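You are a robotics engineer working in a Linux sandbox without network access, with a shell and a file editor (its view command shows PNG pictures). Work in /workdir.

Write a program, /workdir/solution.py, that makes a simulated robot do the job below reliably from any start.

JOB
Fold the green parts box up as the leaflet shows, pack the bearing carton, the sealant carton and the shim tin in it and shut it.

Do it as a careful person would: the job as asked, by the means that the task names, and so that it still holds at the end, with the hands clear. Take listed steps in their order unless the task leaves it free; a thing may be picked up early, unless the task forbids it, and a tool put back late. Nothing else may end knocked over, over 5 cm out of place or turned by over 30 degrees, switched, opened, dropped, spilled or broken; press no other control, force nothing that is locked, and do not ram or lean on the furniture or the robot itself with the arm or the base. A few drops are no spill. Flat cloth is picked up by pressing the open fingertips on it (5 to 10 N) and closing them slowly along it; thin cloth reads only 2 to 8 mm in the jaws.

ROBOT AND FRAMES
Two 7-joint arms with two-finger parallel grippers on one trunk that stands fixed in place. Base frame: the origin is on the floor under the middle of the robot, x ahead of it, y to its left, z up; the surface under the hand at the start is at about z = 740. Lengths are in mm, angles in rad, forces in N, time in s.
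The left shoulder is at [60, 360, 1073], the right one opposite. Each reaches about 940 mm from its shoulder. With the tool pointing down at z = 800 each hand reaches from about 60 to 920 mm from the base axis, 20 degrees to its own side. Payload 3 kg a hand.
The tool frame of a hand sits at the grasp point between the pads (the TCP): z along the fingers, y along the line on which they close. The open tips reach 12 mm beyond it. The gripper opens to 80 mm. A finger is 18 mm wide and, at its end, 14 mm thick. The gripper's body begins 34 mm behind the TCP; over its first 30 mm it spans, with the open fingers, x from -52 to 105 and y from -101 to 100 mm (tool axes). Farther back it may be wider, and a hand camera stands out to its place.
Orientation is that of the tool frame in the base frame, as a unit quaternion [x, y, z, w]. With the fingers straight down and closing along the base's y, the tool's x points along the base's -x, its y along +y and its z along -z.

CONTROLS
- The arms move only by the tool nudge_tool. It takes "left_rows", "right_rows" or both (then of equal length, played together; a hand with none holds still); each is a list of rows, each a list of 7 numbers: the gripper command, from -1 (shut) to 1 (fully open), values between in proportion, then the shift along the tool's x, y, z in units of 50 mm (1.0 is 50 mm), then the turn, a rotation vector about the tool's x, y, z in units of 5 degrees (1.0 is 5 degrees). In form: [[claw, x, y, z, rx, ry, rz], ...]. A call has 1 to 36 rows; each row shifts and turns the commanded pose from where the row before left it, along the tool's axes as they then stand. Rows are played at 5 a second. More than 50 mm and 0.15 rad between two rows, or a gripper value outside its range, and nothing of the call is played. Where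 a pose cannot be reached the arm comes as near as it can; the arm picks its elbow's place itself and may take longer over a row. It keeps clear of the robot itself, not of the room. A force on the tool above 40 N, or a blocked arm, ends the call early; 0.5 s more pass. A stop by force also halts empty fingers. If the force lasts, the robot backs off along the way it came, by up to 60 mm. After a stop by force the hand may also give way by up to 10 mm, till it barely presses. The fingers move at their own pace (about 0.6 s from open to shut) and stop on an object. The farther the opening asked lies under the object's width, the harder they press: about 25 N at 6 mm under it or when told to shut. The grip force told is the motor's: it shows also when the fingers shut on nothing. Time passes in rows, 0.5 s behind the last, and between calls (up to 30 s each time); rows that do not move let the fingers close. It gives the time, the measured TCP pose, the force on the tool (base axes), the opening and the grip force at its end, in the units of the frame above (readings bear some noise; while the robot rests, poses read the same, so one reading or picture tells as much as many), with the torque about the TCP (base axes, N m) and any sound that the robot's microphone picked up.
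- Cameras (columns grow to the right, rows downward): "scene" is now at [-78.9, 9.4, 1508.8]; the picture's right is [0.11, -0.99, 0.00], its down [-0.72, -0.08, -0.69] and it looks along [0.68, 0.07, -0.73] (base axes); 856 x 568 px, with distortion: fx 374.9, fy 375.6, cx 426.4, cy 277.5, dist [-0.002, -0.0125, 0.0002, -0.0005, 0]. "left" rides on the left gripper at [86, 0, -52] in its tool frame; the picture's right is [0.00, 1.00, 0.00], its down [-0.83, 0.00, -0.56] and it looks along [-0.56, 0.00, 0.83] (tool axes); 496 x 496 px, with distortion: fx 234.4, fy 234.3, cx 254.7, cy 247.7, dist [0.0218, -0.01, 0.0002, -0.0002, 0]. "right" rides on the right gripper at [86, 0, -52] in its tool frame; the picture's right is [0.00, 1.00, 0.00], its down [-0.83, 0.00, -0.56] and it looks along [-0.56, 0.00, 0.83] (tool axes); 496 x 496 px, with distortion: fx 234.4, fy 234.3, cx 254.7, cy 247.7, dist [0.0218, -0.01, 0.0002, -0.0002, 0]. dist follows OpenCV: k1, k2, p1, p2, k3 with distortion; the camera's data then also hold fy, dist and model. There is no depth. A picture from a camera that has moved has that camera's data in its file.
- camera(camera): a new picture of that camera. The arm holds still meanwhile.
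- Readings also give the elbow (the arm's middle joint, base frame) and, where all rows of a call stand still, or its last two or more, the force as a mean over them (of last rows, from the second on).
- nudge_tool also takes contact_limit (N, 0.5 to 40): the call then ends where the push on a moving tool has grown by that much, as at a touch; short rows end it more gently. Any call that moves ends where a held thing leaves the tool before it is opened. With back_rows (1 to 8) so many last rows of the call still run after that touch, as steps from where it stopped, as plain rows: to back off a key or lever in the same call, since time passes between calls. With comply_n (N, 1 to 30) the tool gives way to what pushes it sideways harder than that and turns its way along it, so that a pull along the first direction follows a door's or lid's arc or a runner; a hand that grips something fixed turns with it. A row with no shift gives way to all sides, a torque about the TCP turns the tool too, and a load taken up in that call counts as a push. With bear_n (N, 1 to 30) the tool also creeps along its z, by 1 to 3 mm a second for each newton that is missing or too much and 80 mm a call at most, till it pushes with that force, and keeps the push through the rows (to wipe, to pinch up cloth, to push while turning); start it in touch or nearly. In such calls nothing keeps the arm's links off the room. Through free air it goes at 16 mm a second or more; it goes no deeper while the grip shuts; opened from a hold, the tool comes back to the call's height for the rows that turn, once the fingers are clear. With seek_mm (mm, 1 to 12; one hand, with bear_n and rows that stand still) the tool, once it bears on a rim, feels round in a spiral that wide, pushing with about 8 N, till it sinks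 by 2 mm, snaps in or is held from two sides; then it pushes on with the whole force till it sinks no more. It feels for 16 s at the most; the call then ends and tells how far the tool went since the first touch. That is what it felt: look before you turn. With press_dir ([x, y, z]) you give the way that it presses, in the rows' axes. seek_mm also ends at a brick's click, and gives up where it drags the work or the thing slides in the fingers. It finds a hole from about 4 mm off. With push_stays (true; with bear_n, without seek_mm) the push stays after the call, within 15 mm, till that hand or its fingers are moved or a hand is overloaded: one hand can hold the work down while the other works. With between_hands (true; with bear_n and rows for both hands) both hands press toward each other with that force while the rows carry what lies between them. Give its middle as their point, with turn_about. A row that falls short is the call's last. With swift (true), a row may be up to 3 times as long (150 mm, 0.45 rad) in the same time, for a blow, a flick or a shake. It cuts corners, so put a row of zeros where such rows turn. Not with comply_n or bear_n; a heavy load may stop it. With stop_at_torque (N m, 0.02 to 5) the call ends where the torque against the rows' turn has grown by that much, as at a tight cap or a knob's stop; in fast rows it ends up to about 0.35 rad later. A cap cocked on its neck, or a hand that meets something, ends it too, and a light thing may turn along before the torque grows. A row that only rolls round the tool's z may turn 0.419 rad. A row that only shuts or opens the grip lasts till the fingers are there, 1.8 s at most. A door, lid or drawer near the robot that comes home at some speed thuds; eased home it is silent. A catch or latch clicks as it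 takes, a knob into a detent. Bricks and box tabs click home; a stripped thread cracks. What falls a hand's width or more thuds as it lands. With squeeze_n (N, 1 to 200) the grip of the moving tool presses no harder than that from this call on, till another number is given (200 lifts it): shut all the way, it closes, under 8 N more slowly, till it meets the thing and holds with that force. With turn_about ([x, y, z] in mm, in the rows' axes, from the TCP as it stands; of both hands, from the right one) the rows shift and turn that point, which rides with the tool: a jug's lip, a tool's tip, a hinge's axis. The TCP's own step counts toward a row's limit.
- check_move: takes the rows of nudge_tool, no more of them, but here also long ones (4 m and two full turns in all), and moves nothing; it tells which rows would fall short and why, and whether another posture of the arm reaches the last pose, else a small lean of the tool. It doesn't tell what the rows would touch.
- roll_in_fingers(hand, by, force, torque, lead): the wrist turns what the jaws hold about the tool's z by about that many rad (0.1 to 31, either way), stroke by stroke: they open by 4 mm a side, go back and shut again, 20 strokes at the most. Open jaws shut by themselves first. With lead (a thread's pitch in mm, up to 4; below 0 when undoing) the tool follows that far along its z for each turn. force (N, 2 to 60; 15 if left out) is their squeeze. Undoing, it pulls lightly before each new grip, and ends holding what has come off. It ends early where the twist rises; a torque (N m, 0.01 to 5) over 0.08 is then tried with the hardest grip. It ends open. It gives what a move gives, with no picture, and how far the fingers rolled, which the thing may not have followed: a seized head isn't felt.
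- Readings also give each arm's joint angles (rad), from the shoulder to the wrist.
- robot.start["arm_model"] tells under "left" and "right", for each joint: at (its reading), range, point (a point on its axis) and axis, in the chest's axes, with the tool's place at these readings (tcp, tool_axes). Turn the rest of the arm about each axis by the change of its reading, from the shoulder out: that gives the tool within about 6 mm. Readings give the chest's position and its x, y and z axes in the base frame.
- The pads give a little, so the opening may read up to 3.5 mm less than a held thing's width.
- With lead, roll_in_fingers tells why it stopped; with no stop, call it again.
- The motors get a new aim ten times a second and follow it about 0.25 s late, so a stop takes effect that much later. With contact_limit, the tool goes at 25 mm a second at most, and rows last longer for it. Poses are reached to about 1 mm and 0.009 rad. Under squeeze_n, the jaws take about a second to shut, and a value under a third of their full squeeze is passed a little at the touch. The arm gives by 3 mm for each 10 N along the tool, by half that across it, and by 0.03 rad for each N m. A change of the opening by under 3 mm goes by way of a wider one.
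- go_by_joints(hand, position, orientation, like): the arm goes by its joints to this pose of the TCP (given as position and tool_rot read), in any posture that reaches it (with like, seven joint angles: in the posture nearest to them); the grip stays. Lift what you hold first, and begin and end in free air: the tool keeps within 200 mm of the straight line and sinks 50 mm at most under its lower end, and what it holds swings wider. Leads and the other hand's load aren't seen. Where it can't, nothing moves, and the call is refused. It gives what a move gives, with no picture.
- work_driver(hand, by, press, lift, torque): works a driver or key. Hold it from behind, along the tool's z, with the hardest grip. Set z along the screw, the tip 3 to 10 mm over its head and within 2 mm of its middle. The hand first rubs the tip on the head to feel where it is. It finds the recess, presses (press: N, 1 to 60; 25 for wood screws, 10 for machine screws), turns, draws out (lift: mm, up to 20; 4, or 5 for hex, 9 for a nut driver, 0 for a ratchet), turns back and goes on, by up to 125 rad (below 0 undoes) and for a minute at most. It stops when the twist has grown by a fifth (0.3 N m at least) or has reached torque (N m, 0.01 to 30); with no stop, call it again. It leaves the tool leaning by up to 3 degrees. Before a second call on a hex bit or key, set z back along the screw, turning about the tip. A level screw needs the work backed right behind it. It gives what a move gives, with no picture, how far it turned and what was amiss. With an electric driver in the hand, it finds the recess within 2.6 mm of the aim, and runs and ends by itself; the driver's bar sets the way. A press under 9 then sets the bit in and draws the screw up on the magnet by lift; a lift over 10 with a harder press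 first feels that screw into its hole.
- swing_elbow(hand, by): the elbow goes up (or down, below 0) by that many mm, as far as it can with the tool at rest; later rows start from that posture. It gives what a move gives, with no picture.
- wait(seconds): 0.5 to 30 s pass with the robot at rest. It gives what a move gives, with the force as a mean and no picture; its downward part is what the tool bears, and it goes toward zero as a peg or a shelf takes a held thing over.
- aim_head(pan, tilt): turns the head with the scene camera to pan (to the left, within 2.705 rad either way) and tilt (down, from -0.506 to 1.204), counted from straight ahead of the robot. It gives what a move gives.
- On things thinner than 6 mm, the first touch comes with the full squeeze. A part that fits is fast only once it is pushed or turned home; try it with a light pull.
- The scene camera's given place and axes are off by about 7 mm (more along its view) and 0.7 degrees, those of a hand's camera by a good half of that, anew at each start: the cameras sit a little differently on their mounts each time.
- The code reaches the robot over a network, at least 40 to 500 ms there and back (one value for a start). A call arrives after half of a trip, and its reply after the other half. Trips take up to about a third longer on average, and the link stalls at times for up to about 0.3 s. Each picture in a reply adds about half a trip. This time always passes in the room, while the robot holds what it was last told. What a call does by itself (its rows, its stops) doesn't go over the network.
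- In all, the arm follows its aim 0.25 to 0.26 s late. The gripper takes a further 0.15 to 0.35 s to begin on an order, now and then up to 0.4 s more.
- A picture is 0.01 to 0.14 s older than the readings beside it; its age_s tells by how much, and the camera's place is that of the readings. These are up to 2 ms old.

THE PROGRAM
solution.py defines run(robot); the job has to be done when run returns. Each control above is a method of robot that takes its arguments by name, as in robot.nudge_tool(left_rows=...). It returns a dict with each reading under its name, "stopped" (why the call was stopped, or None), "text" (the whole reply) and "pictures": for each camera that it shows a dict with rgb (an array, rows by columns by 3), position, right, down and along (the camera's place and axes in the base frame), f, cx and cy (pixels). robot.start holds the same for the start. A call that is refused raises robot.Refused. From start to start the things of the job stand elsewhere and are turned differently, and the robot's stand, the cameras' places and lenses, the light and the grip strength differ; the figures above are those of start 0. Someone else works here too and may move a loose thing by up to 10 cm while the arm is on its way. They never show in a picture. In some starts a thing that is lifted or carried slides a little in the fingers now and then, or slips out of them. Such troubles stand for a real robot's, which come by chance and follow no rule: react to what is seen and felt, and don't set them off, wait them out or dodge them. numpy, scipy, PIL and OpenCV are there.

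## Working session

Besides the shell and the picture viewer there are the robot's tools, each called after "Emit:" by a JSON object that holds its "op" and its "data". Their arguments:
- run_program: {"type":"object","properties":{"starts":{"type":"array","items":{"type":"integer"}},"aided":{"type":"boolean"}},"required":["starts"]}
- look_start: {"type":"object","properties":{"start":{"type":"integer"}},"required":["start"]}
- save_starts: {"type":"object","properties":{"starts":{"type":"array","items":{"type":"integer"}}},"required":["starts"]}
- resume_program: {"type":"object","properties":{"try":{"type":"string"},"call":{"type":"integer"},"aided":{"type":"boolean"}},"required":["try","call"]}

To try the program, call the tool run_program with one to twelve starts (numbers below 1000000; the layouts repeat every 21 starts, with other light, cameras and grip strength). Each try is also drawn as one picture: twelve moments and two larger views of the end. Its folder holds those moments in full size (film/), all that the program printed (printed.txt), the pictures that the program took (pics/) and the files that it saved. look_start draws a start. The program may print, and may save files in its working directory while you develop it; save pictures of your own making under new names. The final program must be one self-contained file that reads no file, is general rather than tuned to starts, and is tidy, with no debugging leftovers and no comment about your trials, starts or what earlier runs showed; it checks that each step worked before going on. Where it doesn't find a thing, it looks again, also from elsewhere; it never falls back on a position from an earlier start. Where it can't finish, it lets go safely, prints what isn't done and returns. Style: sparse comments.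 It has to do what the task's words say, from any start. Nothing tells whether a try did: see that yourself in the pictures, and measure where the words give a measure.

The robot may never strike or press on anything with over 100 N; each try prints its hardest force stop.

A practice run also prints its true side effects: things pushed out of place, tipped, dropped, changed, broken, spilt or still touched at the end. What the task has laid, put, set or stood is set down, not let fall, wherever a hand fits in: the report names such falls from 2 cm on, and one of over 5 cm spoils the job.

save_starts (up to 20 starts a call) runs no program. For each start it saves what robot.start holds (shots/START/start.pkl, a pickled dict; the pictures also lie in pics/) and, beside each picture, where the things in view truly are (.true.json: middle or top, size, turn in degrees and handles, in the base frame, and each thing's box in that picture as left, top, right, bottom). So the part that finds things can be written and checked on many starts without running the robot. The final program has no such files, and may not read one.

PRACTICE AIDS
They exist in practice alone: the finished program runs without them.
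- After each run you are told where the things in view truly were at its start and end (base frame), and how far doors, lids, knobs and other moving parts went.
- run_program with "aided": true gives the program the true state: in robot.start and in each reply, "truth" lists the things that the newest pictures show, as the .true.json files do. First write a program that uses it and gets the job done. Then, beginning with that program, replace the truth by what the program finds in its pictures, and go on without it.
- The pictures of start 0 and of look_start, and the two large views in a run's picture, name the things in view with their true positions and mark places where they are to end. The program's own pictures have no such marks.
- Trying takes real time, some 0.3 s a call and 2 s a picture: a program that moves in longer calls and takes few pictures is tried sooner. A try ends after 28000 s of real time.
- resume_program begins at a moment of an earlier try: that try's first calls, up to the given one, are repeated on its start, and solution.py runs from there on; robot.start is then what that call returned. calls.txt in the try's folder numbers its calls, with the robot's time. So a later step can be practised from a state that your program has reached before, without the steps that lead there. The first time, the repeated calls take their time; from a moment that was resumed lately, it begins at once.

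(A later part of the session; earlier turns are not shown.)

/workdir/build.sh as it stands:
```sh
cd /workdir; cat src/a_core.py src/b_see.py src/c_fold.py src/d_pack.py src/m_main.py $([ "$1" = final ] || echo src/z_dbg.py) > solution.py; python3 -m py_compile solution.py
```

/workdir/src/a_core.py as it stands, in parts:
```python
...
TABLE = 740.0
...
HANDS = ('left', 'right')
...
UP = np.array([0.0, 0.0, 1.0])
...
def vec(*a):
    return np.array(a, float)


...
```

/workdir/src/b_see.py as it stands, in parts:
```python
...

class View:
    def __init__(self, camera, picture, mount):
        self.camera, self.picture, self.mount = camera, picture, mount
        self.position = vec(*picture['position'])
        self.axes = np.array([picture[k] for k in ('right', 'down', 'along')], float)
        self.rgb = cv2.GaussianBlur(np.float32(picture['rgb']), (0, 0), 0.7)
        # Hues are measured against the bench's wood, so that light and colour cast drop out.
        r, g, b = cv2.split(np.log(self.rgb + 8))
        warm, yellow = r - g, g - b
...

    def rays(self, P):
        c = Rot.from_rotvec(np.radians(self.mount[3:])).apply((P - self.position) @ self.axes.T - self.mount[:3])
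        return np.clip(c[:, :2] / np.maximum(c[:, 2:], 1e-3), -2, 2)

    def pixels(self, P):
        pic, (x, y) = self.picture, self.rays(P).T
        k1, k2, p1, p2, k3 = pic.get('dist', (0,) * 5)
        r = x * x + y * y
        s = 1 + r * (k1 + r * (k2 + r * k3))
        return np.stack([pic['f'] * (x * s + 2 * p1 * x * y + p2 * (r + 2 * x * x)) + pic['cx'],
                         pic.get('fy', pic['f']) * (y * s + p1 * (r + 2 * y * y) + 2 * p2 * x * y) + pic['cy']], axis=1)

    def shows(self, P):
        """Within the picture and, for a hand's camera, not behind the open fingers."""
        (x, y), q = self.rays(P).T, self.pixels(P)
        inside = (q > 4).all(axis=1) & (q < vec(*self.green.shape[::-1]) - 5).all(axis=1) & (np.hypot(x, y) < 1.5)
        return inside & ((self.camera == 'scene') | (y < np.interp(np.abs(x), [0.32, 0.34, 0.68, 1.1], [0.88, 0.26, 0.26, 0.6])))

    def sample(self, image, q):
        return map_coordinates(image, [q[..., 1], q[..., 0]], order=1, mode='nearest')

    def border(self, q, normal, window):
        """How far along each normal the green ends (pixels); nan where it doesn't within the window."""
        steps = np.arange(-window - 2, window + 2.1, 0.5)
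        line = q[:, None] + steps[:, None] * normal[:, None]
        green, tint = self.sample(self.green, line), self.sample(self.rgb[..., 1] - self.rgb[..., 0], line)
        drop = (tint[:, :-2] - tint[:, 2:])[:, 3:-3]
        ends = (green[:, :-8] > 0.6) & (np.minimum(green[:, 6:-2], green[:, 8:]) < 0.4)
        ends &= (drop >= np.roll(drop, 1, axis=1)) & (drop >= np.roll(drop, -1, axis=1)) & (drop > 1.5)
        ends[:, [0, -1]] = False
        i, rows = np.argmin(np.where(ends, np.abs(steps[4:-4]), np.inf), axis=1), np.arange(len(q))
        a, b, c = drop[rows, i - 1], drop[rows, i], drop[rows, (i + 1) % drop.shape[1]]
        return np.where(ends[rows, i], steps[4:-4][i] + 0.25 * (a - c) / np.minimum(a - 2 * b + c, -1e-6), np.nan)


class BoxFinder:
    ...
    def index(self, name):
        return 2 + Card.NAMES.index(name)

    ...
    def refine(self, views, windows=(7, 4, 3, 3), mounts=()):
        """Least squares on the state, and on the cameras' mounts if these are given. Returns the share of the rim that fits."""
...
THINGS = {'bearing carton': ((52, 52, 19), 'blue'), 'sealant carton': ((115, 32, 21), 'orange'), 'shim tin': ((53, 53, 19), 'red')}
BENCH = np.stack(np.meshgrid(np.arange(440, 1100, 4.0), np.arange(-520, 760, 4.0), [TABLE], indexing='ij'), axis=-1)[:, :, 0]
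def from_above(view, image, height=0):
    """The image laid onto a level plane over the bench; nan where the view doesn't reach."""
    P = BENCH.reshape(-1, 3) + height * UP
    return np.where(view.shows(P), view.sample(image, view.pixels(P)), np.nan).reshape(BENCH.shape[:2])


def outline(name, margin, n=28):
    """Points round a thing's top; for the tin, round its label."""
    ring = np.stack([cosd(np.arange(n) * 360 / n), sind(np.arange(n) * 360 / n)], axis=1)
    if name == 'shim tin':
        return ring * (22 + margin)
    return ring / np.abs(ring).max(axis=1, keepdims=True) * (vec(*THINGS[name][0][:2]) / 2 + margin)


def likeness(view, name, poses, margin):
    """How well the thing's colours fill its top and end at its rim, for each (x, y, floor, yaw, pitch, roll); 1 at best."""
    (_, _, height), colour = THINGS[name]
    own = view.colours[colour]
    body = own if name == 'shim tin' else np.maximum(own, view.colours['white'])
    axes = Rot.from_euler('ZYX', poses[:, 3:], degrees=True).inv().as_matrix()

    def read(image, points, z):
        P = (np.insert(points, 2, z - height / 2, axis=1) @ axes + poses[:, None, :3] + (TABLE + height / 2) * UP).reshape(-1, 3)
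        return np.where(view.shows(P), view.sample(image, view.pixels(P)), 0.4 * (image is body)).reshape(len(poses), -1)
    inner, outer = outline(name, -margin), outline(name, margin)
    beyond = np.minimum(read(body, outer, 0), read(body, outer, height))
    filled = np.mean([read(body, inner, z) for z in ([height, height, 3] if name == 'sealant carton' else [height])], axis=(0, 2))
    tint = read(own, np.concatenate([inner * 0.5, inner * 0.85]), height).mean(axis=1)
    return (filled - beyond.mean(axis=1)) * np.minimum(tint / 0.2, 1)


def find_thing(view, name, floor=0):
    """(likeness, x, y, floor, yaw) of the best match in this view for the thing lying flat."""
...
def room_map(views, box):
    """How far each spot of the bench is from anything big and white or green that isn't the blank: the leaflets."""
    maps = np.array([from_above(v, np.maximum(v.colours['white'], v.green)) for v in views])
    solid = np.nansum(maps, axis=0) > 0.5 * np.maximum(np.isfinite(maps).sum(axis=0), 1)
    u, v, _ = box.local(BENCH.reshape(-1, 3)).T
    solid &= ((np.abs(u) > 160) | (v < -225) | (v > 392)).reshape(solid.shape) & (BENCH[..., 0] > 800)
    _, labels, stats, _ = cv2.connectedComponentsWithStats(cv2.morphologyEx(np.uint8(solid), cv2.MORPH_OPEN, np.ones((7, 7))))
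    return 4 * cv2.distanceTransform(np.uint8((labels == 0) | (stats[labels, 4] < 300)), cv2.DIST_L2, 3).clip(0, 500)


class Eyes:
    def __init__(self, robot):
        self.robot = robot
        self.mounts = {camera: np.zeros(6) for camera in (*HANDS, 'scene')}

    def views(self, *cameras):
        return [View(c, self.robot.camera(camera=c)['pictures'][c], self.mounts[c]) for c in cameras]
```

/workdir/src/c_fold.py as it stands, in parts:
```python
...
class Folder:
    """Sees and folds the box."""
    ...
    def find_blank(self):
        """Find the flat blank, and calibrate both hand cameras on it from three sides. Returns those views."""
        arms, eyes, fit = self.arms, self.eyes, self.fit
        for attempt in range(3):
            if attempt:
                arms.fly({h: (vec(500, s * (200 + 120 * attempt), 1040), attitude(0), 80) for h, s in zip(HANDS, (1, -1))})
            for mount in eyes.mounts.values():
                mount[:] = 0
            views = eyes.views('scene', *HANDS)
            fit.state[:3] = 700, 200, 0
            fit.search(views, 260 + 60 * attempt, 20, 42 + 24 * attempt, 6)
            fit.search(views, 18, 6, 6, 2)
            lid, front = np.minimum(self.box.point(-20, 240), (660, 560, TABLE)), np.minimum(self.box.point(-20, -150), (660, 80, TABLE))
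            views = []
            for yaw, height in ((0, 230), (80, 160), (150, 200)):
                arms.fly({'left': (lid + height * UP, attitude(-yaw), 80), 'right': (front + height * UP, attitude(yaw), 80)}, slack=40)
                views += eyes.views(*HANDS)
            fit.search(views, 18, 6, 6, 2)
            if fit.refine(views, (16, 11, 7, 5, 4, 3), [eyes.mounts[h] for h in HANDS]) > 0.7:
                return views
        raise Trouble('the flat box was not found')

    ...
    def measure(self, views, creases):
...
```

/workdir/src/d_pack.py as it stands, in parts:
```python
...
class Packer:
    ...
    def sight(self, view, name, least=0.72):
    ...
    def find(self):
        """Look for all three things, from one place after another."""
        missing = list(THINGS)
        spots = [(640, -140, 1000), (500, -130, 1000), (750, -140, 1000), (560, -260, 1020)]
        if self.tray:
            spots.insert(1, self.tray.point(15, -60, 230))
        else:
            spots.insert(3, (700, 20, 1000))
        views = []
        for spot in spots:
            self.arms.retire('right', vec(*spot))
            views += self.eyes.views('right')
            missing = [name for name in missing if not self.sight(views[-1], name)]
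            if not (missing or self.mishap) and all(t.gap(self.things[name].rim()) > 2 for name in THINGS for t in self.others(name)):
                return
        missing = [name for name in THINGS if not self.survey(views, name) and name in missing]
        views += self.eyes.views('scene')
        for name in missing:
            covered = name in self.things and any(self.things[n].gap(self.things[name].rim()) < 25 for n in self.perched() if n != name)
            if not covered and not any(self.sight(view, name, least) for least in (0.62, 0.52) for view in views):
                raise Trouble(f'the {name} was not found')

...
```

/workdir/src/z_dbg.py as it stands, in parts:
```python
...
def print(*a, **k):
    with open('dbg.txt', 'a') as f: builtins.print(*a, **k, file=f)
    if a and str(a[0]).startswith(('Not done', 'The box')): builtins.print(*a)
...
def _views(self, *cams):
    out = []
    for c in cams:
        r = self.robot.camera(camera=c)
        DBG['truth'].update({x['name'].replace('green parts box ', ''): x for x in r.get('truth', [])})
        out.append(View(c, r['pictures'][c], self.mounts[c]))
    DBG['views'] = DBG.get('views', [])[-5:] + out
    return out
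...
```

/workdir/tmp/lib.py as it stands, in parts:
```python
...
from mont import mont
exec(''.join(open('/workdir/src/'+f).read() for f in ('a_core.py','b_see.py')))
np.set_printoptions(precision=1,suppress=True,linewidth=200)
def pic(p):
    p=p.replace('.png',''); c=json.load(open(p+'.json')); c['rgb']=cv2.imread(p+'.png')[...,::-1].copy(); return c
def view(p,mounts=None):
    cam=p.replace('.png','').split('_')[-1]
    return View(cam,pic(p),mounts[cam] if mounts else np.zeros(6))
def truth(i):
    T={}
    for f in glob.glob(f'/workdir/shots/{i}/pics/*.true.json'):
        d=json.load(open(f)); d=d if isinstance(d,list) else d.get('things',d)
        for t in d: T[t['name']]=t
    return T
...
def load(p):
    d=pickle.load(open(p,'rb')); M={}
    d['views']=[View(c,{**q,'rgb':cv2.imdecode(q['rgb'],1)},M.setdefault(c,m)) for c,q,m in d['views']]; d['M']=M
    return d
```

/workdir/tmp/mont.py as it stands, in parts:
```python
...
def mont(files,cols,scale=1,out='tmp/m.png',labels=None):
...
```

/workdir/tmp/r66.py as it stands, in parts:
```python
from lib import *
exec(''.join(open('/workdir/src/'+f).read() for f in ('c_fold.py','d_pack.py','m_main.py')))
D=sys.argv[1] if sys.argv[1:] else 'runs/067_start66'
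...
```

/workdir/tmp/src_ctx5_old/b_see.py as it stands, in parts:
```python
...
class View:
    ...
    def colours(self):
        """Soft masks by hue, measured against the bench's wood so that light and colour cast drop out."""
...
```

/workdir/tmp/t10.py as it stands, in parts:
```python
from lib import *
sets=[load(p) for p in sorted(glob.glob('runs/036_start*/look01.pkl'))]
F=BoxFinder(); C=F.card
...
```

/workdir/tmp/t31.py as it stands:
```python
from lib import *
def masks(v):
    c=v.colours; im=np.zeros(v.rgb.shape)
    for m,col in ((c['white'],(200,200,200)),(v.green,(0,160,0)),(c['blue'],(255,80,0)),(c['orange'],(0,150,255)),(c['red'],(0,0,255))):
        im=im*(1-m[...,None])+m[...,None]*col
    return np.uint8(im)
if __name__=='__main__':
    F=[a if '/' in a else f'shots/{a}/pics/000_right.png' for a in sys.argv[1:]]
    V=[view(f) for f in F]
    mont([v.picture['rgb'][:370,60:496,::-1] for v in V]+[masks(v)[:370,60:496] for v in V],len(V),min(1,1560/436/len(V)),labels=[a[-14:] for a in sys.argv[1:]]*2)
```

View /workdir/tmp/m.png

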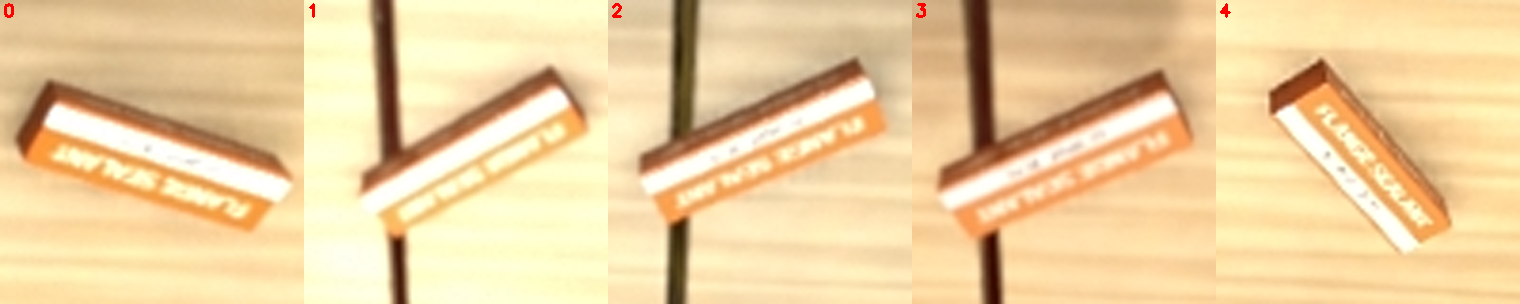

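```bash
cd /workdir; python3 - <<'EOF'
s=open('src/b_see.py').read()
a=s.index('class View:'); b=s.index('    def rays(self, P):')
s=s[:a]+'''WOOD = vec(196, 170, 130)


class View:
    def __init__(self, camera, picture, mount, gains=(1, 1, 1)):
        self.camera, self.picture, self.mount = camera, picture, mount
        self.position = vec(*picture['position'])
        self.axes = np.array([picture[k] for k in ('right', 'down', 'along')], float)
        raw = cv2.GaussianBlur(np.float32(picture['rgb']), (0, 0), 0.7)
        self.rgb = raw * np.float32(gains)
        full_r, full_g, full_b = cv2.split(np.clip((raw - 238) / 10, 0, 1))
        # Hues are measured against the bench's wood, so that light and colour cast drop out.
        r, g, b = cv2.split(np.log(self.rgb + 8))
        wood = (r - g > 0.02) & (r - g < 0.45) & (g - b > 0.15) & (g - b < 0.7) & (full_r + full_g + full_b < 0.5)
        warm0, yellow0, light0 = [np.median(c[wood]) for c in (r - g, g - b, g)] if wood.mean() > 0.02 else (0.14, 0.25, 5)
        pale, light = b + yellow0 - g, g - light0
        # A clipped channel is raised to what wood would give there.
        self.glare = full_g * (from_above(self, full_g) > 0.5).sum() / 4000 > 1
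        g = g + self.glare * full_g * np.maximum(pale, 0)
        warm, yellow = r - g - warm0, g - b - yellow0
        warm += full_r * np.maximum(-warm, 0)

        def over(*terms):
            return np.clip(0.5 + 6 * np.minimum.reduce(terms), 0, 1)
        self.green = np.clip(np.minimum((-warm - 0.12) / 0.3, (yellow + 0.3) / 0.15), 0, 1)
        orange = np.maximum.reduce([over(warm - 0.25, yellow - 0.02), over(warm - 0.11, yellow + 0.2 - 0.33 * warm, warm - yellow - 0.06),
                                    over(warm + yellow - 0.2, yellow, (raw[..., 0] - 230) / 100)])
        self.colours = {'orange': orange, 'red': over(warm - 0.16, 0.3 * warm - yellow - 0.21), 'blue': over(-warm - 0.2, 0.1 * full_b - yellow - 0.38),
                        'white': over(pale - 0.12, 0.3 - np.abs(warm + 0.14), light + 0.5)}

'''+s[b:]
s=s.replace("        self.glare = full_g * (from_above(self, full_g) > 0.5).sum() / 4000 > 1\n        g = g + self.glare * full_g * np.maximum(pale, 0)","        self.glare = full_g * (self.on_bench(full_g).mean() > 0.1)\n        g = g + self.glare * np.maximum(pale, 0)")
s=s.replace('''    def border(self, q, normal, window):''','''    def on_bench(self, image):
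        P = BENCH[35:115:2, ::2].reshape(-1, 3)
        return self.sample(image, self.pixels(P[self.shows(P)]))

    def white_balance(self):
        """The gains that give the bench its usual colour. The card differs from the wood only in its share of red."""
        rgb = np.stack([self.on_bench(channel) for channel in cv2.split(self.rgb)], axis=1)
        rgb = rgb[(rgb.max(axis=1) < 245) & (rgb[:, 1] > 0.5 * np.median(rgb[:, 1]))]
        if len(rgb) < 150:
            return np.ones(3)
        warm, yellow = -np.diff(np.log(rgb + 1)).T
        alike = np.abs(yellow - np.percentile(yellow, 60, method='nearest')) < 0.08
        return WOOD / np.median(rgb[alike & (warm > np.percentile(warm[alike], 90) - 0.15)] + 1, axis=0)

    def border(self, q, normal, window):''')
s=s.replace('''        self.mounts = {camera: np.zeros(6) for camera in (*HANDS, 'scene')}
''','''        self.mounts = {camera: np.zeros(6) for camera in (*HANDS, 'scene')}
        self.gains = {}
''')
s=s.replace('''        return [View(c, self.robot.camera(camera=c)['pictures'][c], self.mounts[c]) for c in cameras]''','''        pictures = {c: self.robot.camera(camera=c)['pictures'][c] for c in cameras}
        for c in pictures.keys() - self.gains.keys():
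            self.gains[c] = View(c, pictures[c], self.mounts[c]).white_balance()
        return [View(c, pictures[c], self.mounts[c], self.gains[c]) for c in cameras]''')
open('src/b_see.py','w').write(s)
s=open('tmp/lib.py').read()
s=s.replace("exec(''.join(open('/workdir/src/'+f)","import os; SRC=os.environ.get('SRC','/workdir/src/'); OLD='SRC' in os.environ\nexec(''.join(open(SRC+f)")
a=s.index('def view('); b=s.index('def truth')
s=s[:a]+'''FAULTS=dict(none=(1,1,1),b16=(1.6,)*3,b24=(2.4,)*3,dark=(.25,)*3,red=(1.5,.95,.7),blue=(.7,1,1.45),green=(.78,1.15,.8),mag=(1.15,.8,1.15),blur=None,noise=None)
def spoil(p,fault):
    im=np.float32(p['rgb'])
    if fault=='blur': im=cv2.GaussianBlur(im,(0,0),2.2)+np.random.default_rng(0).normal(0,1,im.shape)
    elif fault=='noise': im=im+np.random.default_rng(0).normal(0,10,im.shape)
    else: im=im*FAULTS[fault]+np.random.default_rng(0).normal(0,0.7,im.shape)*(fault!='none')
    return {**p,'rgb':np.uint8(np.clip(np.round(im),0,255))}
def mk(cam,p,mount,first,fault='none'):
    if OLD: return View(cam,spoil(p,fault),mount)
    return View(cam,spoil(p,fault),mount,View(cam,spoil(first,fault),mount).white_balance())
def view(p,mounts=None,fault='none'):
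    cam=p.replace('.png','').split('_')[-1]
    return mk(cam,pic(p),mounts[cam] if mounts else np.zeros(6),pic(os.path.dirname(p)+'/000_'+cam),fault)
'''+s[b:]
open('tmp/lib.py','w').write(s)
EOF
cat > tmp/t35.py <<'EOF'
from lib import *
R=pickle.load(open('tmp/t32.pkl','rb')); h=lambda c:-np.diff(np.log(c))
E={}
for r in R:
    p=pic(f"shots/{r['i']}/pics/000_{r['cam']}")
    g0=View(r['cam'],p,np.zeros(6)).white_balance()
    ref=h(r['card'])+[0.59,0] if np.isfinite(r['card'][0]) and r['wood'].max()>240 else h(r['wood'])
    E.setdefault('none',[]).append((round(float(np.abs(h(WOOD/g0)-ref).max()),2),r['i']+r['cam'][0]))
    if int(r['i'])%8==0:
        for f in ('b16','b24','dark','red','blue','green','mag'):
            g=View(r['cam'],spoil(p,f),np.zeros(6)).white_balance()
            E.setdefault(f,[]).append((round(float(np.abs(h(g*FAULTS[f]/g0)).max()),2),r['i']+r['cam'][0]))
for k,L in E.items(): L.sort(); print(k,len(L),L[len(L)//2][0],L[-8:])
EOF
time python3 tmp/t35.py
```

```text
Traceback (most recent call last):
  File "/workdir/tmp/t35.py", line 6, in <module>
    g0=View(r['cam'],p,np.zeros(6)).white_balance()
       ~~~~^^^^^^^^^^^^^^^^^^^^^^^^
  File "<string>", line 347, in __init__
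  File "<string>", line 383, in on_bench
  File "<string>", line 375, in shows
AttributeError: 'View' object has no attribute 'green'

real	0m0.654s
user	0m0.657s
sys	0m0.126s
```

```bash
cd /workdir; sed -i 's/vec(\*self.green.shape\[::-1\])/vec(*self.rgb.shape[1::-1])/' src/b_see.py; time python3 tmp/t35.py
```

```text
none 480 0.01 [(0.06, '512r'), (0.06, '571s'), (0.07, '4r'), (0.08, '4s'), (0.09, '556r'), (0.17, '3s'), (0.4, '66r'), (0.58, '531l')]
b16 57 0.03 [(0.56, '584l'), (0.57, '16l'), (0.57, '300008l'), (0.57, '504l'), (0.57, '560l'), (0.58, '536l'), (0.58, '552l'), (0.58, '576l')]
b24 57 0.06 [(0.33, '560s'), (0.57, '16l'), (0.57, '16s'), (0.57, '560l'), (0.58, '520l'), (0.58, '576l'), (0.59, '300016l'), (0.59, '528l')]
dark 57 0.01 [(0.01, '560r'), (0.01, '560s'), (0.01, '576l'), (0.01, '576s'), (0.01, '584r'), (0.01, '8r'), (0.01, '8s'), (0.07, '512r')]
red 57 0.02 [(0.56, '592l'), (0.57, '0l'), (0.57, '16l'), (0.57, '300008l'), (0.57, '300024l'), (0.57, '584l'), (0.58, '504l'), (0.58, '552l')]
blue 57 0.0 [(0.0, '8r'), (0.0, '8s'), (0.01, '504r'), (0.01, '504s'), (0.01, '568r'), (0.01, '568s'), (0.01, '584l'), (0.02, '512r')]
green 57 0.0 [(0.0, '592s'), (0.0, '8l'), (0.0, '8r'), (0.0, '8s'), (0.01, '568l'), (0.01, '568r'), (0.01, '568s'), (0.02, '512r')]
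mag 57 0.0 [(0.01, '592l'), (0.01, '592r'), (0.02, '512l'), (0.02, '528r'), (0.02, '584l'), (0.02, '8r'), (0.03, '8l'), (0.09, '512r')]
real	0m34.754s
user	0m32.376s
sys	0m2.146s
```

```bash
cd /workdir; python3 - <<'EOF'
import pickle,numpy as np
R=pickle.load(open('tmp/t32.pkl','rb'))
print(np.nanmedian([r['card']/r['wood'] for r in R if r['cam']=='left'],0)*[196,170,130])
s=open('src/b_see.py').read()
a=s.index('    def white_balance(self):'); b=s.index('    def border(')
s=s[:a]+'''    def white_balance(self):
        """The gains that give the bench and the blank their usual colours."""
        rgb = np.stack([self.on_bench(channel) for channel in cv2.split(self.rgb + 1)], axis=1)
        warm = rgb[:, :1] / rgb[:, 1:2]
        gains = (np.where(warm < 0.78 * np.percentile(warm, 85), CARD, WOOD) / rgb)[rgb.max(axis=1) < 245]
        return np.median(gains, axis=0) if len(gains) > 150 else np.ones(3)

'''+s[b:]
s=s.replace("WOOD = vec(196, 170, 130)\n","WOOD, CARD = vec(196, 170, 130), vec(76, 120, 90)\n")
open('src/b_see.py','w').write(s)
EOF
python3 tmp/t35.py; python3 tmp/t31.py 513 566 502 runs/067_start66/pics/018_right.png runs/067_start66/pics/010_right.png
```

```text
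[ 88.77244067 138.25697958 105.71074605]
none 480 0.01 [(0.06, '502r'), (0.06, '510r'), (0.06, '556l'), (0.06, '569l'), (0.07, '556r'), (0.08, '4r'), (0.12, '4s'), (0.4, '66r')]
b16 57 0.02 [(0.07, '504s'), (0.08, '568r'), (0.09, '552s'), (0.11, '300024r'), (0.13, '544s'), (0.14, '568l'), (0.17, '568s'), (0.2, '544r')]
b24 57 0.05 [(0.14, '568s'), (0.16, '300016s'), (0.16, '552s'), (0.18, '0s'), (0.18, '300008s'), (0.18, '300032s'), (0.18, '536s'), (0.19, '544s')]
dark 57 0.01 [(0.01, '584l'), (0.01, '592l'), (0.01, '8l'), (0.01, '8r'), (0.01, '8s'), (0.02, '504s'), (0.03, '568l'), (0.15, '512r')]
red 57 0.02 [(0.07, '300032s'), (0.07, '512l'), (0.07, '536s'), (0.09, '552s'), (0.11, '300024r'), (0.12, '544s'), (0.13, '8r'), (0.59, '512r')]
blue 57 0.0 [(0.01, '504r'), (0.01, '536l'), (0.01, '568l'), (0.01, '568r'), (0.01, '568s'), (0.01, '592l'), (0.01, '592r'), (0.04, '504s')]
green 57 0.0 [(0.01, '300024l'), (0.01, '504l'), (0.01, '512r'), (0.01, '568l'), (0.01, '568r'), (0.01, '568s'), (0.01, '592l'), (0.05, '504s')]
mag 57 0.0 [(0.02, '568l'), (0.02, '592l'), (0.04, '504s'), (0.04, '592r'), (0.05, '568s'), (0.05, '8l'), (0.07, '568r'), (0.08, '512l')]
```

View /workdir/tmp/m.png

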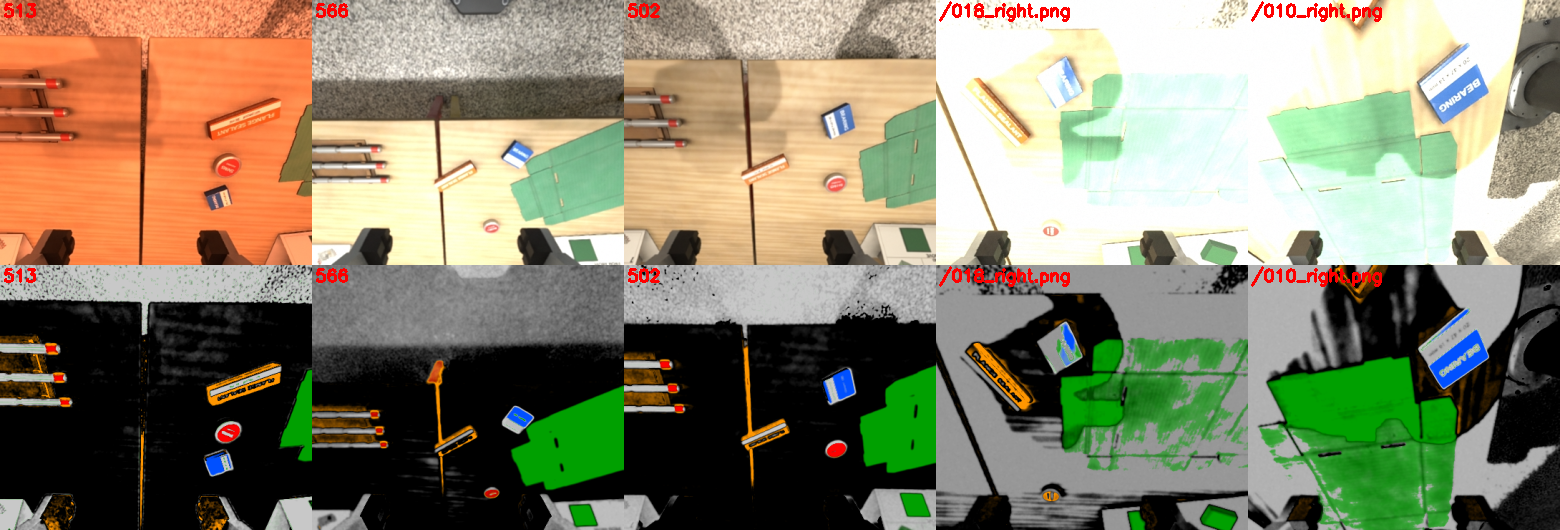

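```bash
cd /workdir; python3 - <<'EOF'
s=open('src/b_see.py').read()
s=s.replace("vec(76, 120, 90)","vec(89, 138, 106)").replace("np.clip((raw - 238) / 10, 0, 1)","np.clip((raw - 244) / 7, 0, 1)")
old=s[s.index("    body = own if name == 'shim tin'"):s.index("    return (filled - beyond.mean")]
new='''    white = view.colours['white'] * (name != 'shim tin')
    body, stray = np.maximum(own, white * (1 - 0.3 * view.glare)), np.maximum(own, white * (1 - view.glare))
    axes = Rot.from_euler('ZYX', poses[:, 3:], degrees=True).inv().as_matrix()

    def read(image, points, z):
        P = (np.insert(points, 2, z - height / 2, axis=1) @ axes + poses[:, None, :3] + (TABLE + height / 2) * UP).reshape(-1, 3)
        return np.where(view.shows(P), view.sample(image, view.pixels(P)), 0.4 * (image is not own)).reshape(len(poses), -1)
    inner, outer = outline(name, -margin), outline(name, margin)
    beyond = np.minimum(read(stray, outer, 0), read(stray, outer, height))
    filled = np.mean([read(body, inner, z) for z in ([height, height, 3] if name == 'sealant carton' else [height])], axis=(0, 2))
    tint = read(own, np.concatenate([inner * 0.5, inner * 0.85]), height).mean(axis=1)
'''
s=s.replace(old,new)
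s=s.replace("from_above(v, np.maximum(v.colours['white'], v.green))","from_above(v, np.where(v.glare > 0.5, np.nan, np.maximum(v.colours['white'], v.green)))")
open('src/b_see.py','w').write(s)
EOF
cat > tmp/t36.py <<'EOF'
# things regression on run pictures; "ref" (with SRC=old) stores the reference
from lib import *
from multiprocessing import Pool
F=[]
for d in sorted(glob.glob('runs/067_*')):
    if d.endswith('66'): continue
    F+=[p for p in sorted(glob.glob(d+'/pics/*_right.png')) if int(os.path.basename(p)[:3])>15 and not os.path.exists(d+'/pics/%03d_left.png'%(int(os.path.basename(p)[:3])-1))]
def one(a):
    v=view(a[0],fault=a[1]); return [find_thing(v,n) for n in THINGS]
if __name__=='__main__':
  with Pool(2) as pool:
    if sys.argv[1]=='ref': pickle.dump(dict(zip(F,pool.map(one,[(f,'none') for f in F]))),open('tmp/t36.pkl','wb')); sys.exit()
    ref=pickle.load(open('tmp/t36.pkl','rb'))
    for fault in sys.argv[2:]:
        G=F[::int(sys.argv[1])]; S={n:[] for n in THINGS}; bad=[]
        for f,r in zip(G,pool.map(one,[(f,fault) for f in G])):
            for n,a,b in zip(THINGS,r,ref[f]):
                e=np.hypot(a[1]-b[1],a[2]-b[2])
                if b[0]>0.72: S[n].append((a[0]*(e<15),e if e<15 else np.nan,b[0]))
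                if a[0]>0.72 and e>7 or fault=='none' and b[0]>0.72>a[0]: bad.append('%s:%s %s %.2f/%.2f e%d'%(f[14:16],f[22:25],n[:2],a[0],b[0],e))
        print(fault,*['%s n%d >.72 %.2f >.6 %.2f med %.2f(%.2f) e90 %.1f|'%(n[:2],len(s),(s[:,0]>.72).mean(),(s[:,0]>.6).mean(),np.median(s[:,0]),np.median(s[:,2]),np.nanpercentile(s[:,1],90)) for n,s in ((n,np.array(s)) for n,s in S.items())],len(bad),bad[:10])
EOF
time SRC=bak/src_067/ python3 tmp/t36.py ref; time python3 tmp/t36.py 1 none; time python3 tmp/t36.py 7 b16 b24 dark red blue green mag blur noise
```

```text
none be n159 >.72 1.00 >.6 1.00 med 0.99(0.99) e90 0.2| se n139 >.72 1.00 >.6 1.00 med 0.88(0.88) e90 0.4| sh n182 >.72 1.00 >.6 1.00 med 1.00(1.00) e90 0.1| 0 []
b16 be n26 >.72 1.00 >.6 1.00 med 0.95(0.99) e90 2.1| se n22 >.72 0.77 >.6 0.86 med 0.81(0.87) e90 1.8| sh n27 >.72 0.93 >.6 0.93 med 1.00(1.00) e90 0.5| 1 ['72:392 se 0.74/0.75 e38']
b24 be n26 >.72 0.81 >.6 0.81 med 0.85(0.99) e90 10.0| se n22 >.72 0.55 >.6 0.59 med 0.75(0.87) e90 4.7| sh n27 >.72 0.37 >.6 0.52 med 0.63(1.00) e90 2.1| 9 ['67:052 se 0.76/0.91 e23', '68:055 be 0.77/0.97 e12', '69:040 be 0.73/0.96 e10', '69:072 be 0.94/0.96 e8', '71:053 se 0.86/0.89 e9', '72:018 se 0.74/0.82 e40', '72:392 se 0.75/0.75 e63', '74:018 be 0.85/0.97 e8', '75:020 se 0.72/0.45 e29']
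dark be n26 >.72 1.00 >.6 1.00 med 0.99(0.99) e90 0.3| se n22 >.72 1.00 >.6 1.00 med 0.87(0.87) e90 0.4| sh n27 >.72 1.00 >.6 1.00 med 1.00(1.00) e90 0.2| 0 []
red be n26 >.72 0.88 >.6 0.88 med 0.99(0.99) e90 0.9| se n22 >.72 0.82 >.6 0.86 med 0.85(0.87) e90 2.3| sh n27 >.72 0.96 >.6 0.96 med 1.00(1.00) e90 1.2| 1 ['72:392 sh 1.00/0.54 e369']
blue be n26 >.72 0.96 >.6 1.00 med 0.88(0.99) e90 1.5| se n22 >.72 0.55 >.6 0.91 med 0.73(0.87) e90 4.9| sh n27 >.72 1.00 >.6 1.00 med 1.00(1.00) e90 0.3| 2 ['71:053 se 0.82/0.89 e8', '71:413 se 0.81/0.88 e9']
green be n26 >.72 1.00 >.6 1.00 med 0.98(0.99) e90 0.2| se n22 >.72 1.00 >.6 1.00 med 0.88(0.87) e90 0.8| sh n27 >.72 1.00 >.6 1.00 med 1.00(1.00) e90 0.1| 0 []
mag be n26 >.72 1.00 >.6 1.00 med 0.98(0.99) e90 0.4| se n22 >.72 1.00 >.6 1.00 med 0.86(0.87) e90 1.1| sh n27 >.72 1.00 >.6 1.00 med 1.00(1.00) e90 0.2| 0 []
blur be n26 >.72 0.96 >.6 1.00 med 0.93(0.99) e90 2.5| se n22 >.72 0.77 >.6 0.91 med 0.77(0.87) e90 2.4| sh n27 >.72 1.00 >.6 1.00 med 0.98(1.00) e90 1.0| 0 []
noise be n26 >.72 1.00 >.6 1.00 med 0.96(0.99) e90 0.6| se n22 >.72 0.91 >.6 1.00 med 0.82(0.87) e90 1.1| sh n27 >.72 1.00 >.6 1.00 med 0.97(1.00) e90 0.6| 0 []
real	1m44.428s
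user	3m22.006s
sys	0m2.458s

real	1m41.506s
user	3m14.998s
sys	0m1.961s

real	2m27.323s
user	4m38.913s
sys	0m2.458s
```

```bash
cd /workdir; cat > tmp/t37.py <<'EOF'
from lib import *
from t31 import masks
T=truth(66); ims=[]; ms=[]
for p in sorted(glob.glob('runs/067_start66/pics/*_right.png'))[1:]:
    v=view(p); s=p[22:25]
    for n in THINGS:
        c=np.array([T[n]['centre']])+[0,0,9]
        if not v.shows(c)[0]: continue
        r=find_thing(v,n); s+=' %s %.2f e%.0f'%(n[:2],r[0],np.hypot(*(c[0,:2]-r[1:3])))
        q=v.pixels(c)[0].astype(int)
        if n=='shim tin':
            w=v.rgb[q[1]-8:q[1]+8,q[0]-8:q[0]+8].reshape(-1,3); s+=str(w[np.argsort(w[:,1])[30]].astype(int))
        if p[22:25] in('003','006','018','020','023','028') and q.min()>45:
            ims.append(v.picture['rgb'][q[1]-45:q[1]+45,q[0]-45:q[0]+45,::-1]); ms.append(masks(v)[q[1]-45:q[1]+45,q[0]-45:q[0]+45])
    print(s)
mont([np.hstack(x) for x in zip(ims,ms)],6,1.4)
EOF
python3 tmp/t37.py
```

```text
003 be 0.00 e604 se 0.60 e12 sh 0.00 e953[240 145 123]
006 be 0.00 e604 se 0.82 e12 sh 0.00 e953[235 145 122]
010 be 0.95 e1
013 be 0.95 e1 se 0.80 e2
018 be 0.72 e3 se 0.66 e9 sh 0.00 e953[243 153 129]
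020 be 0.92 e4 se 0.72 e28 sh 0.00 e953[232 164 141]
023 se 0.56 e287 sh 0.00 e953[246 144 123]
025 be 0.00 e604 sh 0.00 e953[240 145 121]
028 be 0.00 e604 se 0.70 e4 sh 0.00 e953[237 161 138]
```

View /workdir/tmp/m.png

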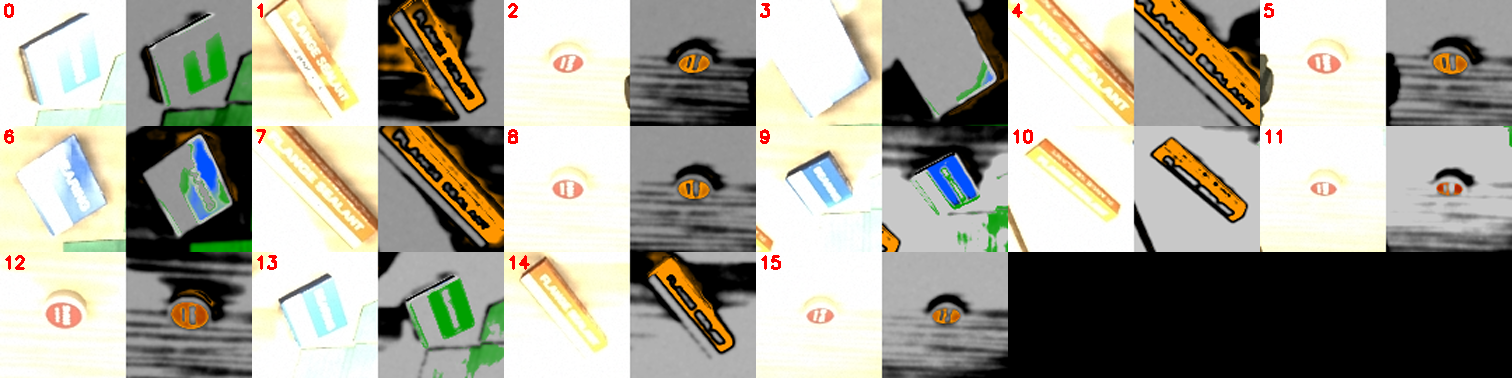

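```bash
cd /workdir; python3 - <<'EOF'
s=open('src/b_see.py').read()
a=s.index("        # Hues are measured against"); b=s.index("    def rays(self, P):")
s=s[:a]+'''        self.glare = full_g * (self.on_bench(full_g).mean() > 0.1)
        # Hues are measured against the bench's wood, so that light and colour cast drop out.
        r, g, b = cv2.split(np.log(self.rgb + 8))
        warm0, yellow0, light0 = wood_hue(*map(self.on_bench, (r - g, g - b, g, full_r + full_g + full_b)))
        pale, light = b + yellow0 - g, g - light0
        # A clipped channel is raised to what wood, or for blue what white, would give there.
        pale += full_b * np.maximum(0.25 - pale, 0)
        g += self.glare * np.maximum(pale, 0)
        warm, yellow = r - g - warm0, g - b - yellow0
        warm += full_r * np.maximum(-warm, 0)

        def over(*terms):
            return np.clip(0.5 + 6 * np.minimum.reduce(terms), 0, 1)
        self.green = np.clip(np.minimum((-warm - 0.12) / 0.3, (yellow + 0.3) / 0.15), 0, 1)
        orange = np.maximum.reduce([over(warm - 0.25, yellow - 0.02), over(warm - 0.11, yellow + 0.2 - 0.33 * warm, warm - yellow - 0.06),
                                    over(warm + yellow - 0.2, yellow, (raw[..., 0] - 230) / 100, 0.5 - full_b)])
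        blue = np.maximum(over(-warm - 0.2, -yellow - 0.38), over(-warm - yellow - 0.62, (raw[..., 2] - 230) / 100))
        self.colours = {'orange': orange, 'red': over(warm - 0.16, 0.3 * warm - yellow - 0.21), 'blue': blue,
                        'white': over(pale - 0.12, 0.3 - np.abs(warm + 0.14), light + 0.5)}

'''+s[b:]
s=s.replace('''class View:
''','''def wood_hue(warm, yellow, light, clipped):
    """The wood's hue and brightness, from those of the samples that show wood or card."""
    card = warm < -0.2
    warm, light = warm + 0.55 * card, light + 0.2 * card
    good = (warm > 0.02) & (warm < 0.35) & (yellow > 0.15) & (yellow < 0.6) & (clipped < 0.5)
    return [np.median(c[good]) for c in (warm, yellow, light)] if good.sum() > 60 else (0.14, 0.25, 5)


class View:
''')
s=s.replace('''        return self.sample(image, self.pixels(P[self.shows(P)]))
''','''        return np.append(self.sample(image, self.pixels(P[self.shows(P)])), image.mean())
''')
open('src/b_see.py','w').write(s)
EOF
python3 tmp/t37.py; python3 tmp/t36.py 2 none; python3 tmp/t36.py 7 b16 b24 red blue
```

```text
003 be 0.74 e10 se 0.68 e285 sh 0.38 e5[240 145 123]
006 be 0.30 e243 se 0.73 e2 sh 0.37 e4[235 145 122]
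010 be 0.93 e1
013 be 0.92 e2 se 0.72 e8
018 be 0.72 e3 se 0.58 e14 sh 0.30 e5[243 153 129]
020 be 0.93 e4 se 0.71 e28 sh 0.00 e953[232 164 141]
023 se 0.00 e685 sh 0.59 e2[246 144 123]
025 be 0.73 e10 sh 0.44 e1[240 145 121]
028 be 0.89 e6 se 0.66 e248 sh 0.00 e953[237 161 138]
none be n80 >.72 1.00 >.6 1.00 med 0.98(0.99) e90 0.7| se n69 >.72 1.00 >.6 1.00 med 0.89(0.88) e90 0.7| sh n89 >.72 1.00 >.6 1.00 med 1.00(1.00) e90 0.2| 0 []
b16 be n26 >.72 0.96 >.6 0.96 med 0.95(0.99) e90 1.6| se n22 >.72 0.77 >.6 0.86 med 0.81(0.87) e90 2.1| sh n27 >.72 0.93 >.6 0.93 med 1.00(1.00) e90 0.5| 2 ['72:392 se 0.75/0.75 e67', '73:384 be 0.83/0.93 e18']
b24 be n26 >.72 0.77 >.6 0.77 med 0.87(0.99) e90 8.1| se n22 >.72 0.55 >.6 0.55 med 0.73(0.87) e90 4.6| sh n27 >.72 0.52 >.6 0.56 med 0.73(1.00) e90 2.2| 14 ['67:052 be 0.84/0.99 e21', '67:052 se 0.75/0.91 e26', '68:055 be 0.79/0.97 e20', '69:040 be 0.75/0.96 e10', '69:072 be 0.95/0.96 e8', '71:053 be 0.78/0.97 e20', '71:053 se 0.80/0.89 e14', '72:018 se 0.74/0.82 e40', '72:062 se 0.72/0.86 e324', '72:392 se 0.76/0.75 e41']
red be n26 >.72 0.88 >.6 0.88 med 0.98(0.99) e90 0.6| se n22 >.72 0.77 >.6 0.82 med 0.85(0.87) e90 2.5| sh n27 >.72 0.96 >.6 0.96 med 1.00(1.00) e90 1.2| 1 ['72:392 sh 0.95/0.54 e393']
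blue be n26 >.72 1.00 >.6 1.00 med 0.99(0.99) e90 0.6| se n22 >.72 0.95 >.6 1.00 med 0.85(0.87) e90 1.8| sh n27 >.72 1.00 >.6 1.00 med 1.00(1.00) e90 0.3| 0 []
```

```bash
cd /workdir; python3 - <<'EOF'
s=open('src/b_see.py').read()
s=s.replace("        self.glare = full_g *","        high_r, _, high_b = cv2.split(np.clip((raw - 225) / 120, -0.1, 0.1))\n        self.glare = full_g *")
s=s.replace("(raw[..., 0] - 230) / 100","high_r").replace("(raw[..., 2] - 230) / 100","high_b")
s=s.replace("""        self.colours = {'orange': orange, 'red': over(warm - 0.16, 0.3 * warm - yellow - 0.21), 'blue': blue,
                        'white': over(""","""        red = over(warm - 0.16, 0.3 * warm - yellow - 0.15 + 0.6 * high_r)
        self.colours = {'orange': orange, 'red': red, 'blue': blue, 'white': over(""")
s=s.replace("white * (1 - 0.3 * view.glare)","white * (1 - 0.35 * view.glare)")
open('src/b_see.py','w').write(s)
s=open('src/d_pack.py').read()
s=s.replace("""            if not covered and not any(self.sight(view, name, least) for least in (0.62, 0.52) for view in views):""","""            if not covered and not self.sight(max(views, key=lambda view: find_thing(view, name)), name, 0.52):""")
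open('src/d_pack.py','w').write(s)
s=open('src/c_fold.py').read()
s=s.replace("""            views = []
            for yaw, height in""","""            scene, views = views[0], []
            for yaw, height in""")
s=s.replace("""> 0.7:
                return views""","""> 0.7:
                fit.refine(views + [scene], (9, 6, 4, 3), [scene.mount])
                return views""")
open('src/c_fold.py','w').write(s)
s=open('src/z_dbg.py').read()
s=s.replace("        out.append(View(c, r['pictures'][c], self.mounts[c]))","""        if c not in self.gains:
            self.gains[c] = View(c, r['pictures'][c], self.mounts[c]).white_balance(); print('  gains', c, np.round(self.gains[c], 2).tolist())
        out.append(View(c, r['pictures'][c], self.mounts[c], self.gains[c]))""")
open('src/z_dbg.py','w').write(s)
EOF
python3 tmp/t37.py; cat > tmp/t38.py <<'EOF'
# box looks with a spoiled camera
from lib import *
exec(open(SRC+'c_fold.py').read())
from multiprocessing import Pool
F=[p for p in sorted(glob.glob('runs/066_*/look*.pkl')) if not p.endswith('01.pkl')]
def raw(p):
    d=pickle.load(open(p,'rb')); d['views']=[(c,{**q,'rgb':cv2.imdecode(q['rgb'],1)},m) for c,q,m in d['views']]; return d
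def one(a):
    p,fault,cam=a; d=raw(p); first={c:q for c,q,m in raw(os.path.dirname(p)+'/look01.pkl')['views'][:2]}
    V=[mk(c,q,m,first[c],fault if c[0] in cam else 'none') for c,q,m in d['views']]
    J=Folder(None,None); J.fit.state=d['before'].copy(); q=J.measure(V,d['tag']); e=np.abs(J.fit.state-d['after'])
    ks=[J.fit.index({'inner':'front','lid':'back'}.get(t,t)) for t in d['tag']]
    return q,np.hypot(*e[:2]),e[2],max([0]+[e[k] for k in ks]),p[-16:-11]+p[-6:-4]+str(d['tag'][:1])[1:-2]
if __name__=='__main__':
  with Pool(2) as pool:
    for fc in sys.argv[2:]:
        R=pool.map(one,[(f,*fc.split(':')) for f in F[::int(sys.argv[1])]]); A=np.array([r[:4] for r in R])
        print(fc,len(R),'q min %.2f med %.2f | xy med %.1f p90 %.1f max %.1f | ang p90 %.1f'%(A[:,0].min(),np.median(A[:,0]),*np.percentile(A[:,1],[50,90,100]),np.percentile(A[:,3],90)),['%s q%.2f %.1f %.0f'%(r[4],r[0],r[1],r[3]) for r in R if r[0]<0.6 or r[1]>2.5 or r[3]>6][:8])
EOF
time python3 tmp/t38.py 3 none:r; python3 tmp/t38.py 7 b16:r b24:r b24:l dark:r red:r blue:l blur:r noise:l
```

```text
003 be 0.72 e10 se 0.65 e285 sh 0.51 e6[240 145 123]
006 be 0.00 e604 se 0.73 e2 sh 0.54 e5[235 145 122]
010 be 0.92 e1
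013 be 0.91 e1 se 0.73 e1
018 be 0.70 e3 se 0.56 e14 sh 0.41 e7[243 153 129]
020 be 0.93 e4 se 0.71 e23 sh 0.35 e3[232 164 141]
023 se 0.00 e685 sh 0.76 e2[246 144 123]
025 be 0.71 e10 sh 0.61 e1[240 145 121]
028 be 0.89 e6 se 0.73 e4 sh 0.39 e8[237 161 138]
none:r 66 q min 0.77 med 0.92 | xy med 0.0 p90 0.2 max 0.6 | ang p90 0.2 []
b16:r 29 q min 0.83 med 0.92 | xy med 0.1 p90 0.3 max 0.5 | ang p90 0.5 []
b24:r 29 q min 0.72 med 0.89 | xy med 0.1 p90 0.7 max 1.0 | ang p90 1.0 []
b24:l 29 q min 0.69 med 0.88 | xy med 0.3 p90 0.7 max 1.4 | ang p90 0.9 []
dark:r 29 q min 0.79 med 0.90 | xy med 0.1 p90 0.6 max 0.9 | ang p90 0.3 []
red:r 29 q min 0.82 med 0.91 | xy med 0.1 p90 0.3 max 0.5 | ang p90 0.4 []
blue:l 29 q min 0.82 med 0.92 | xy med 0.0 p90 0.3 max 0.4 | ang p90 0.1 []
blur:r 29 q min 0.64 med 0.79 | xy med 0.3 p90 1.1 max 1.4 | ang p90 1.2 []
noise:l 29 q min 0.71 med 0.84 | xy med 0.2 p90 0.6 max 1.4 | ang p90 0.7 []
real	1m12.499s
user	2m19.427s
sys	0m2.367s
```

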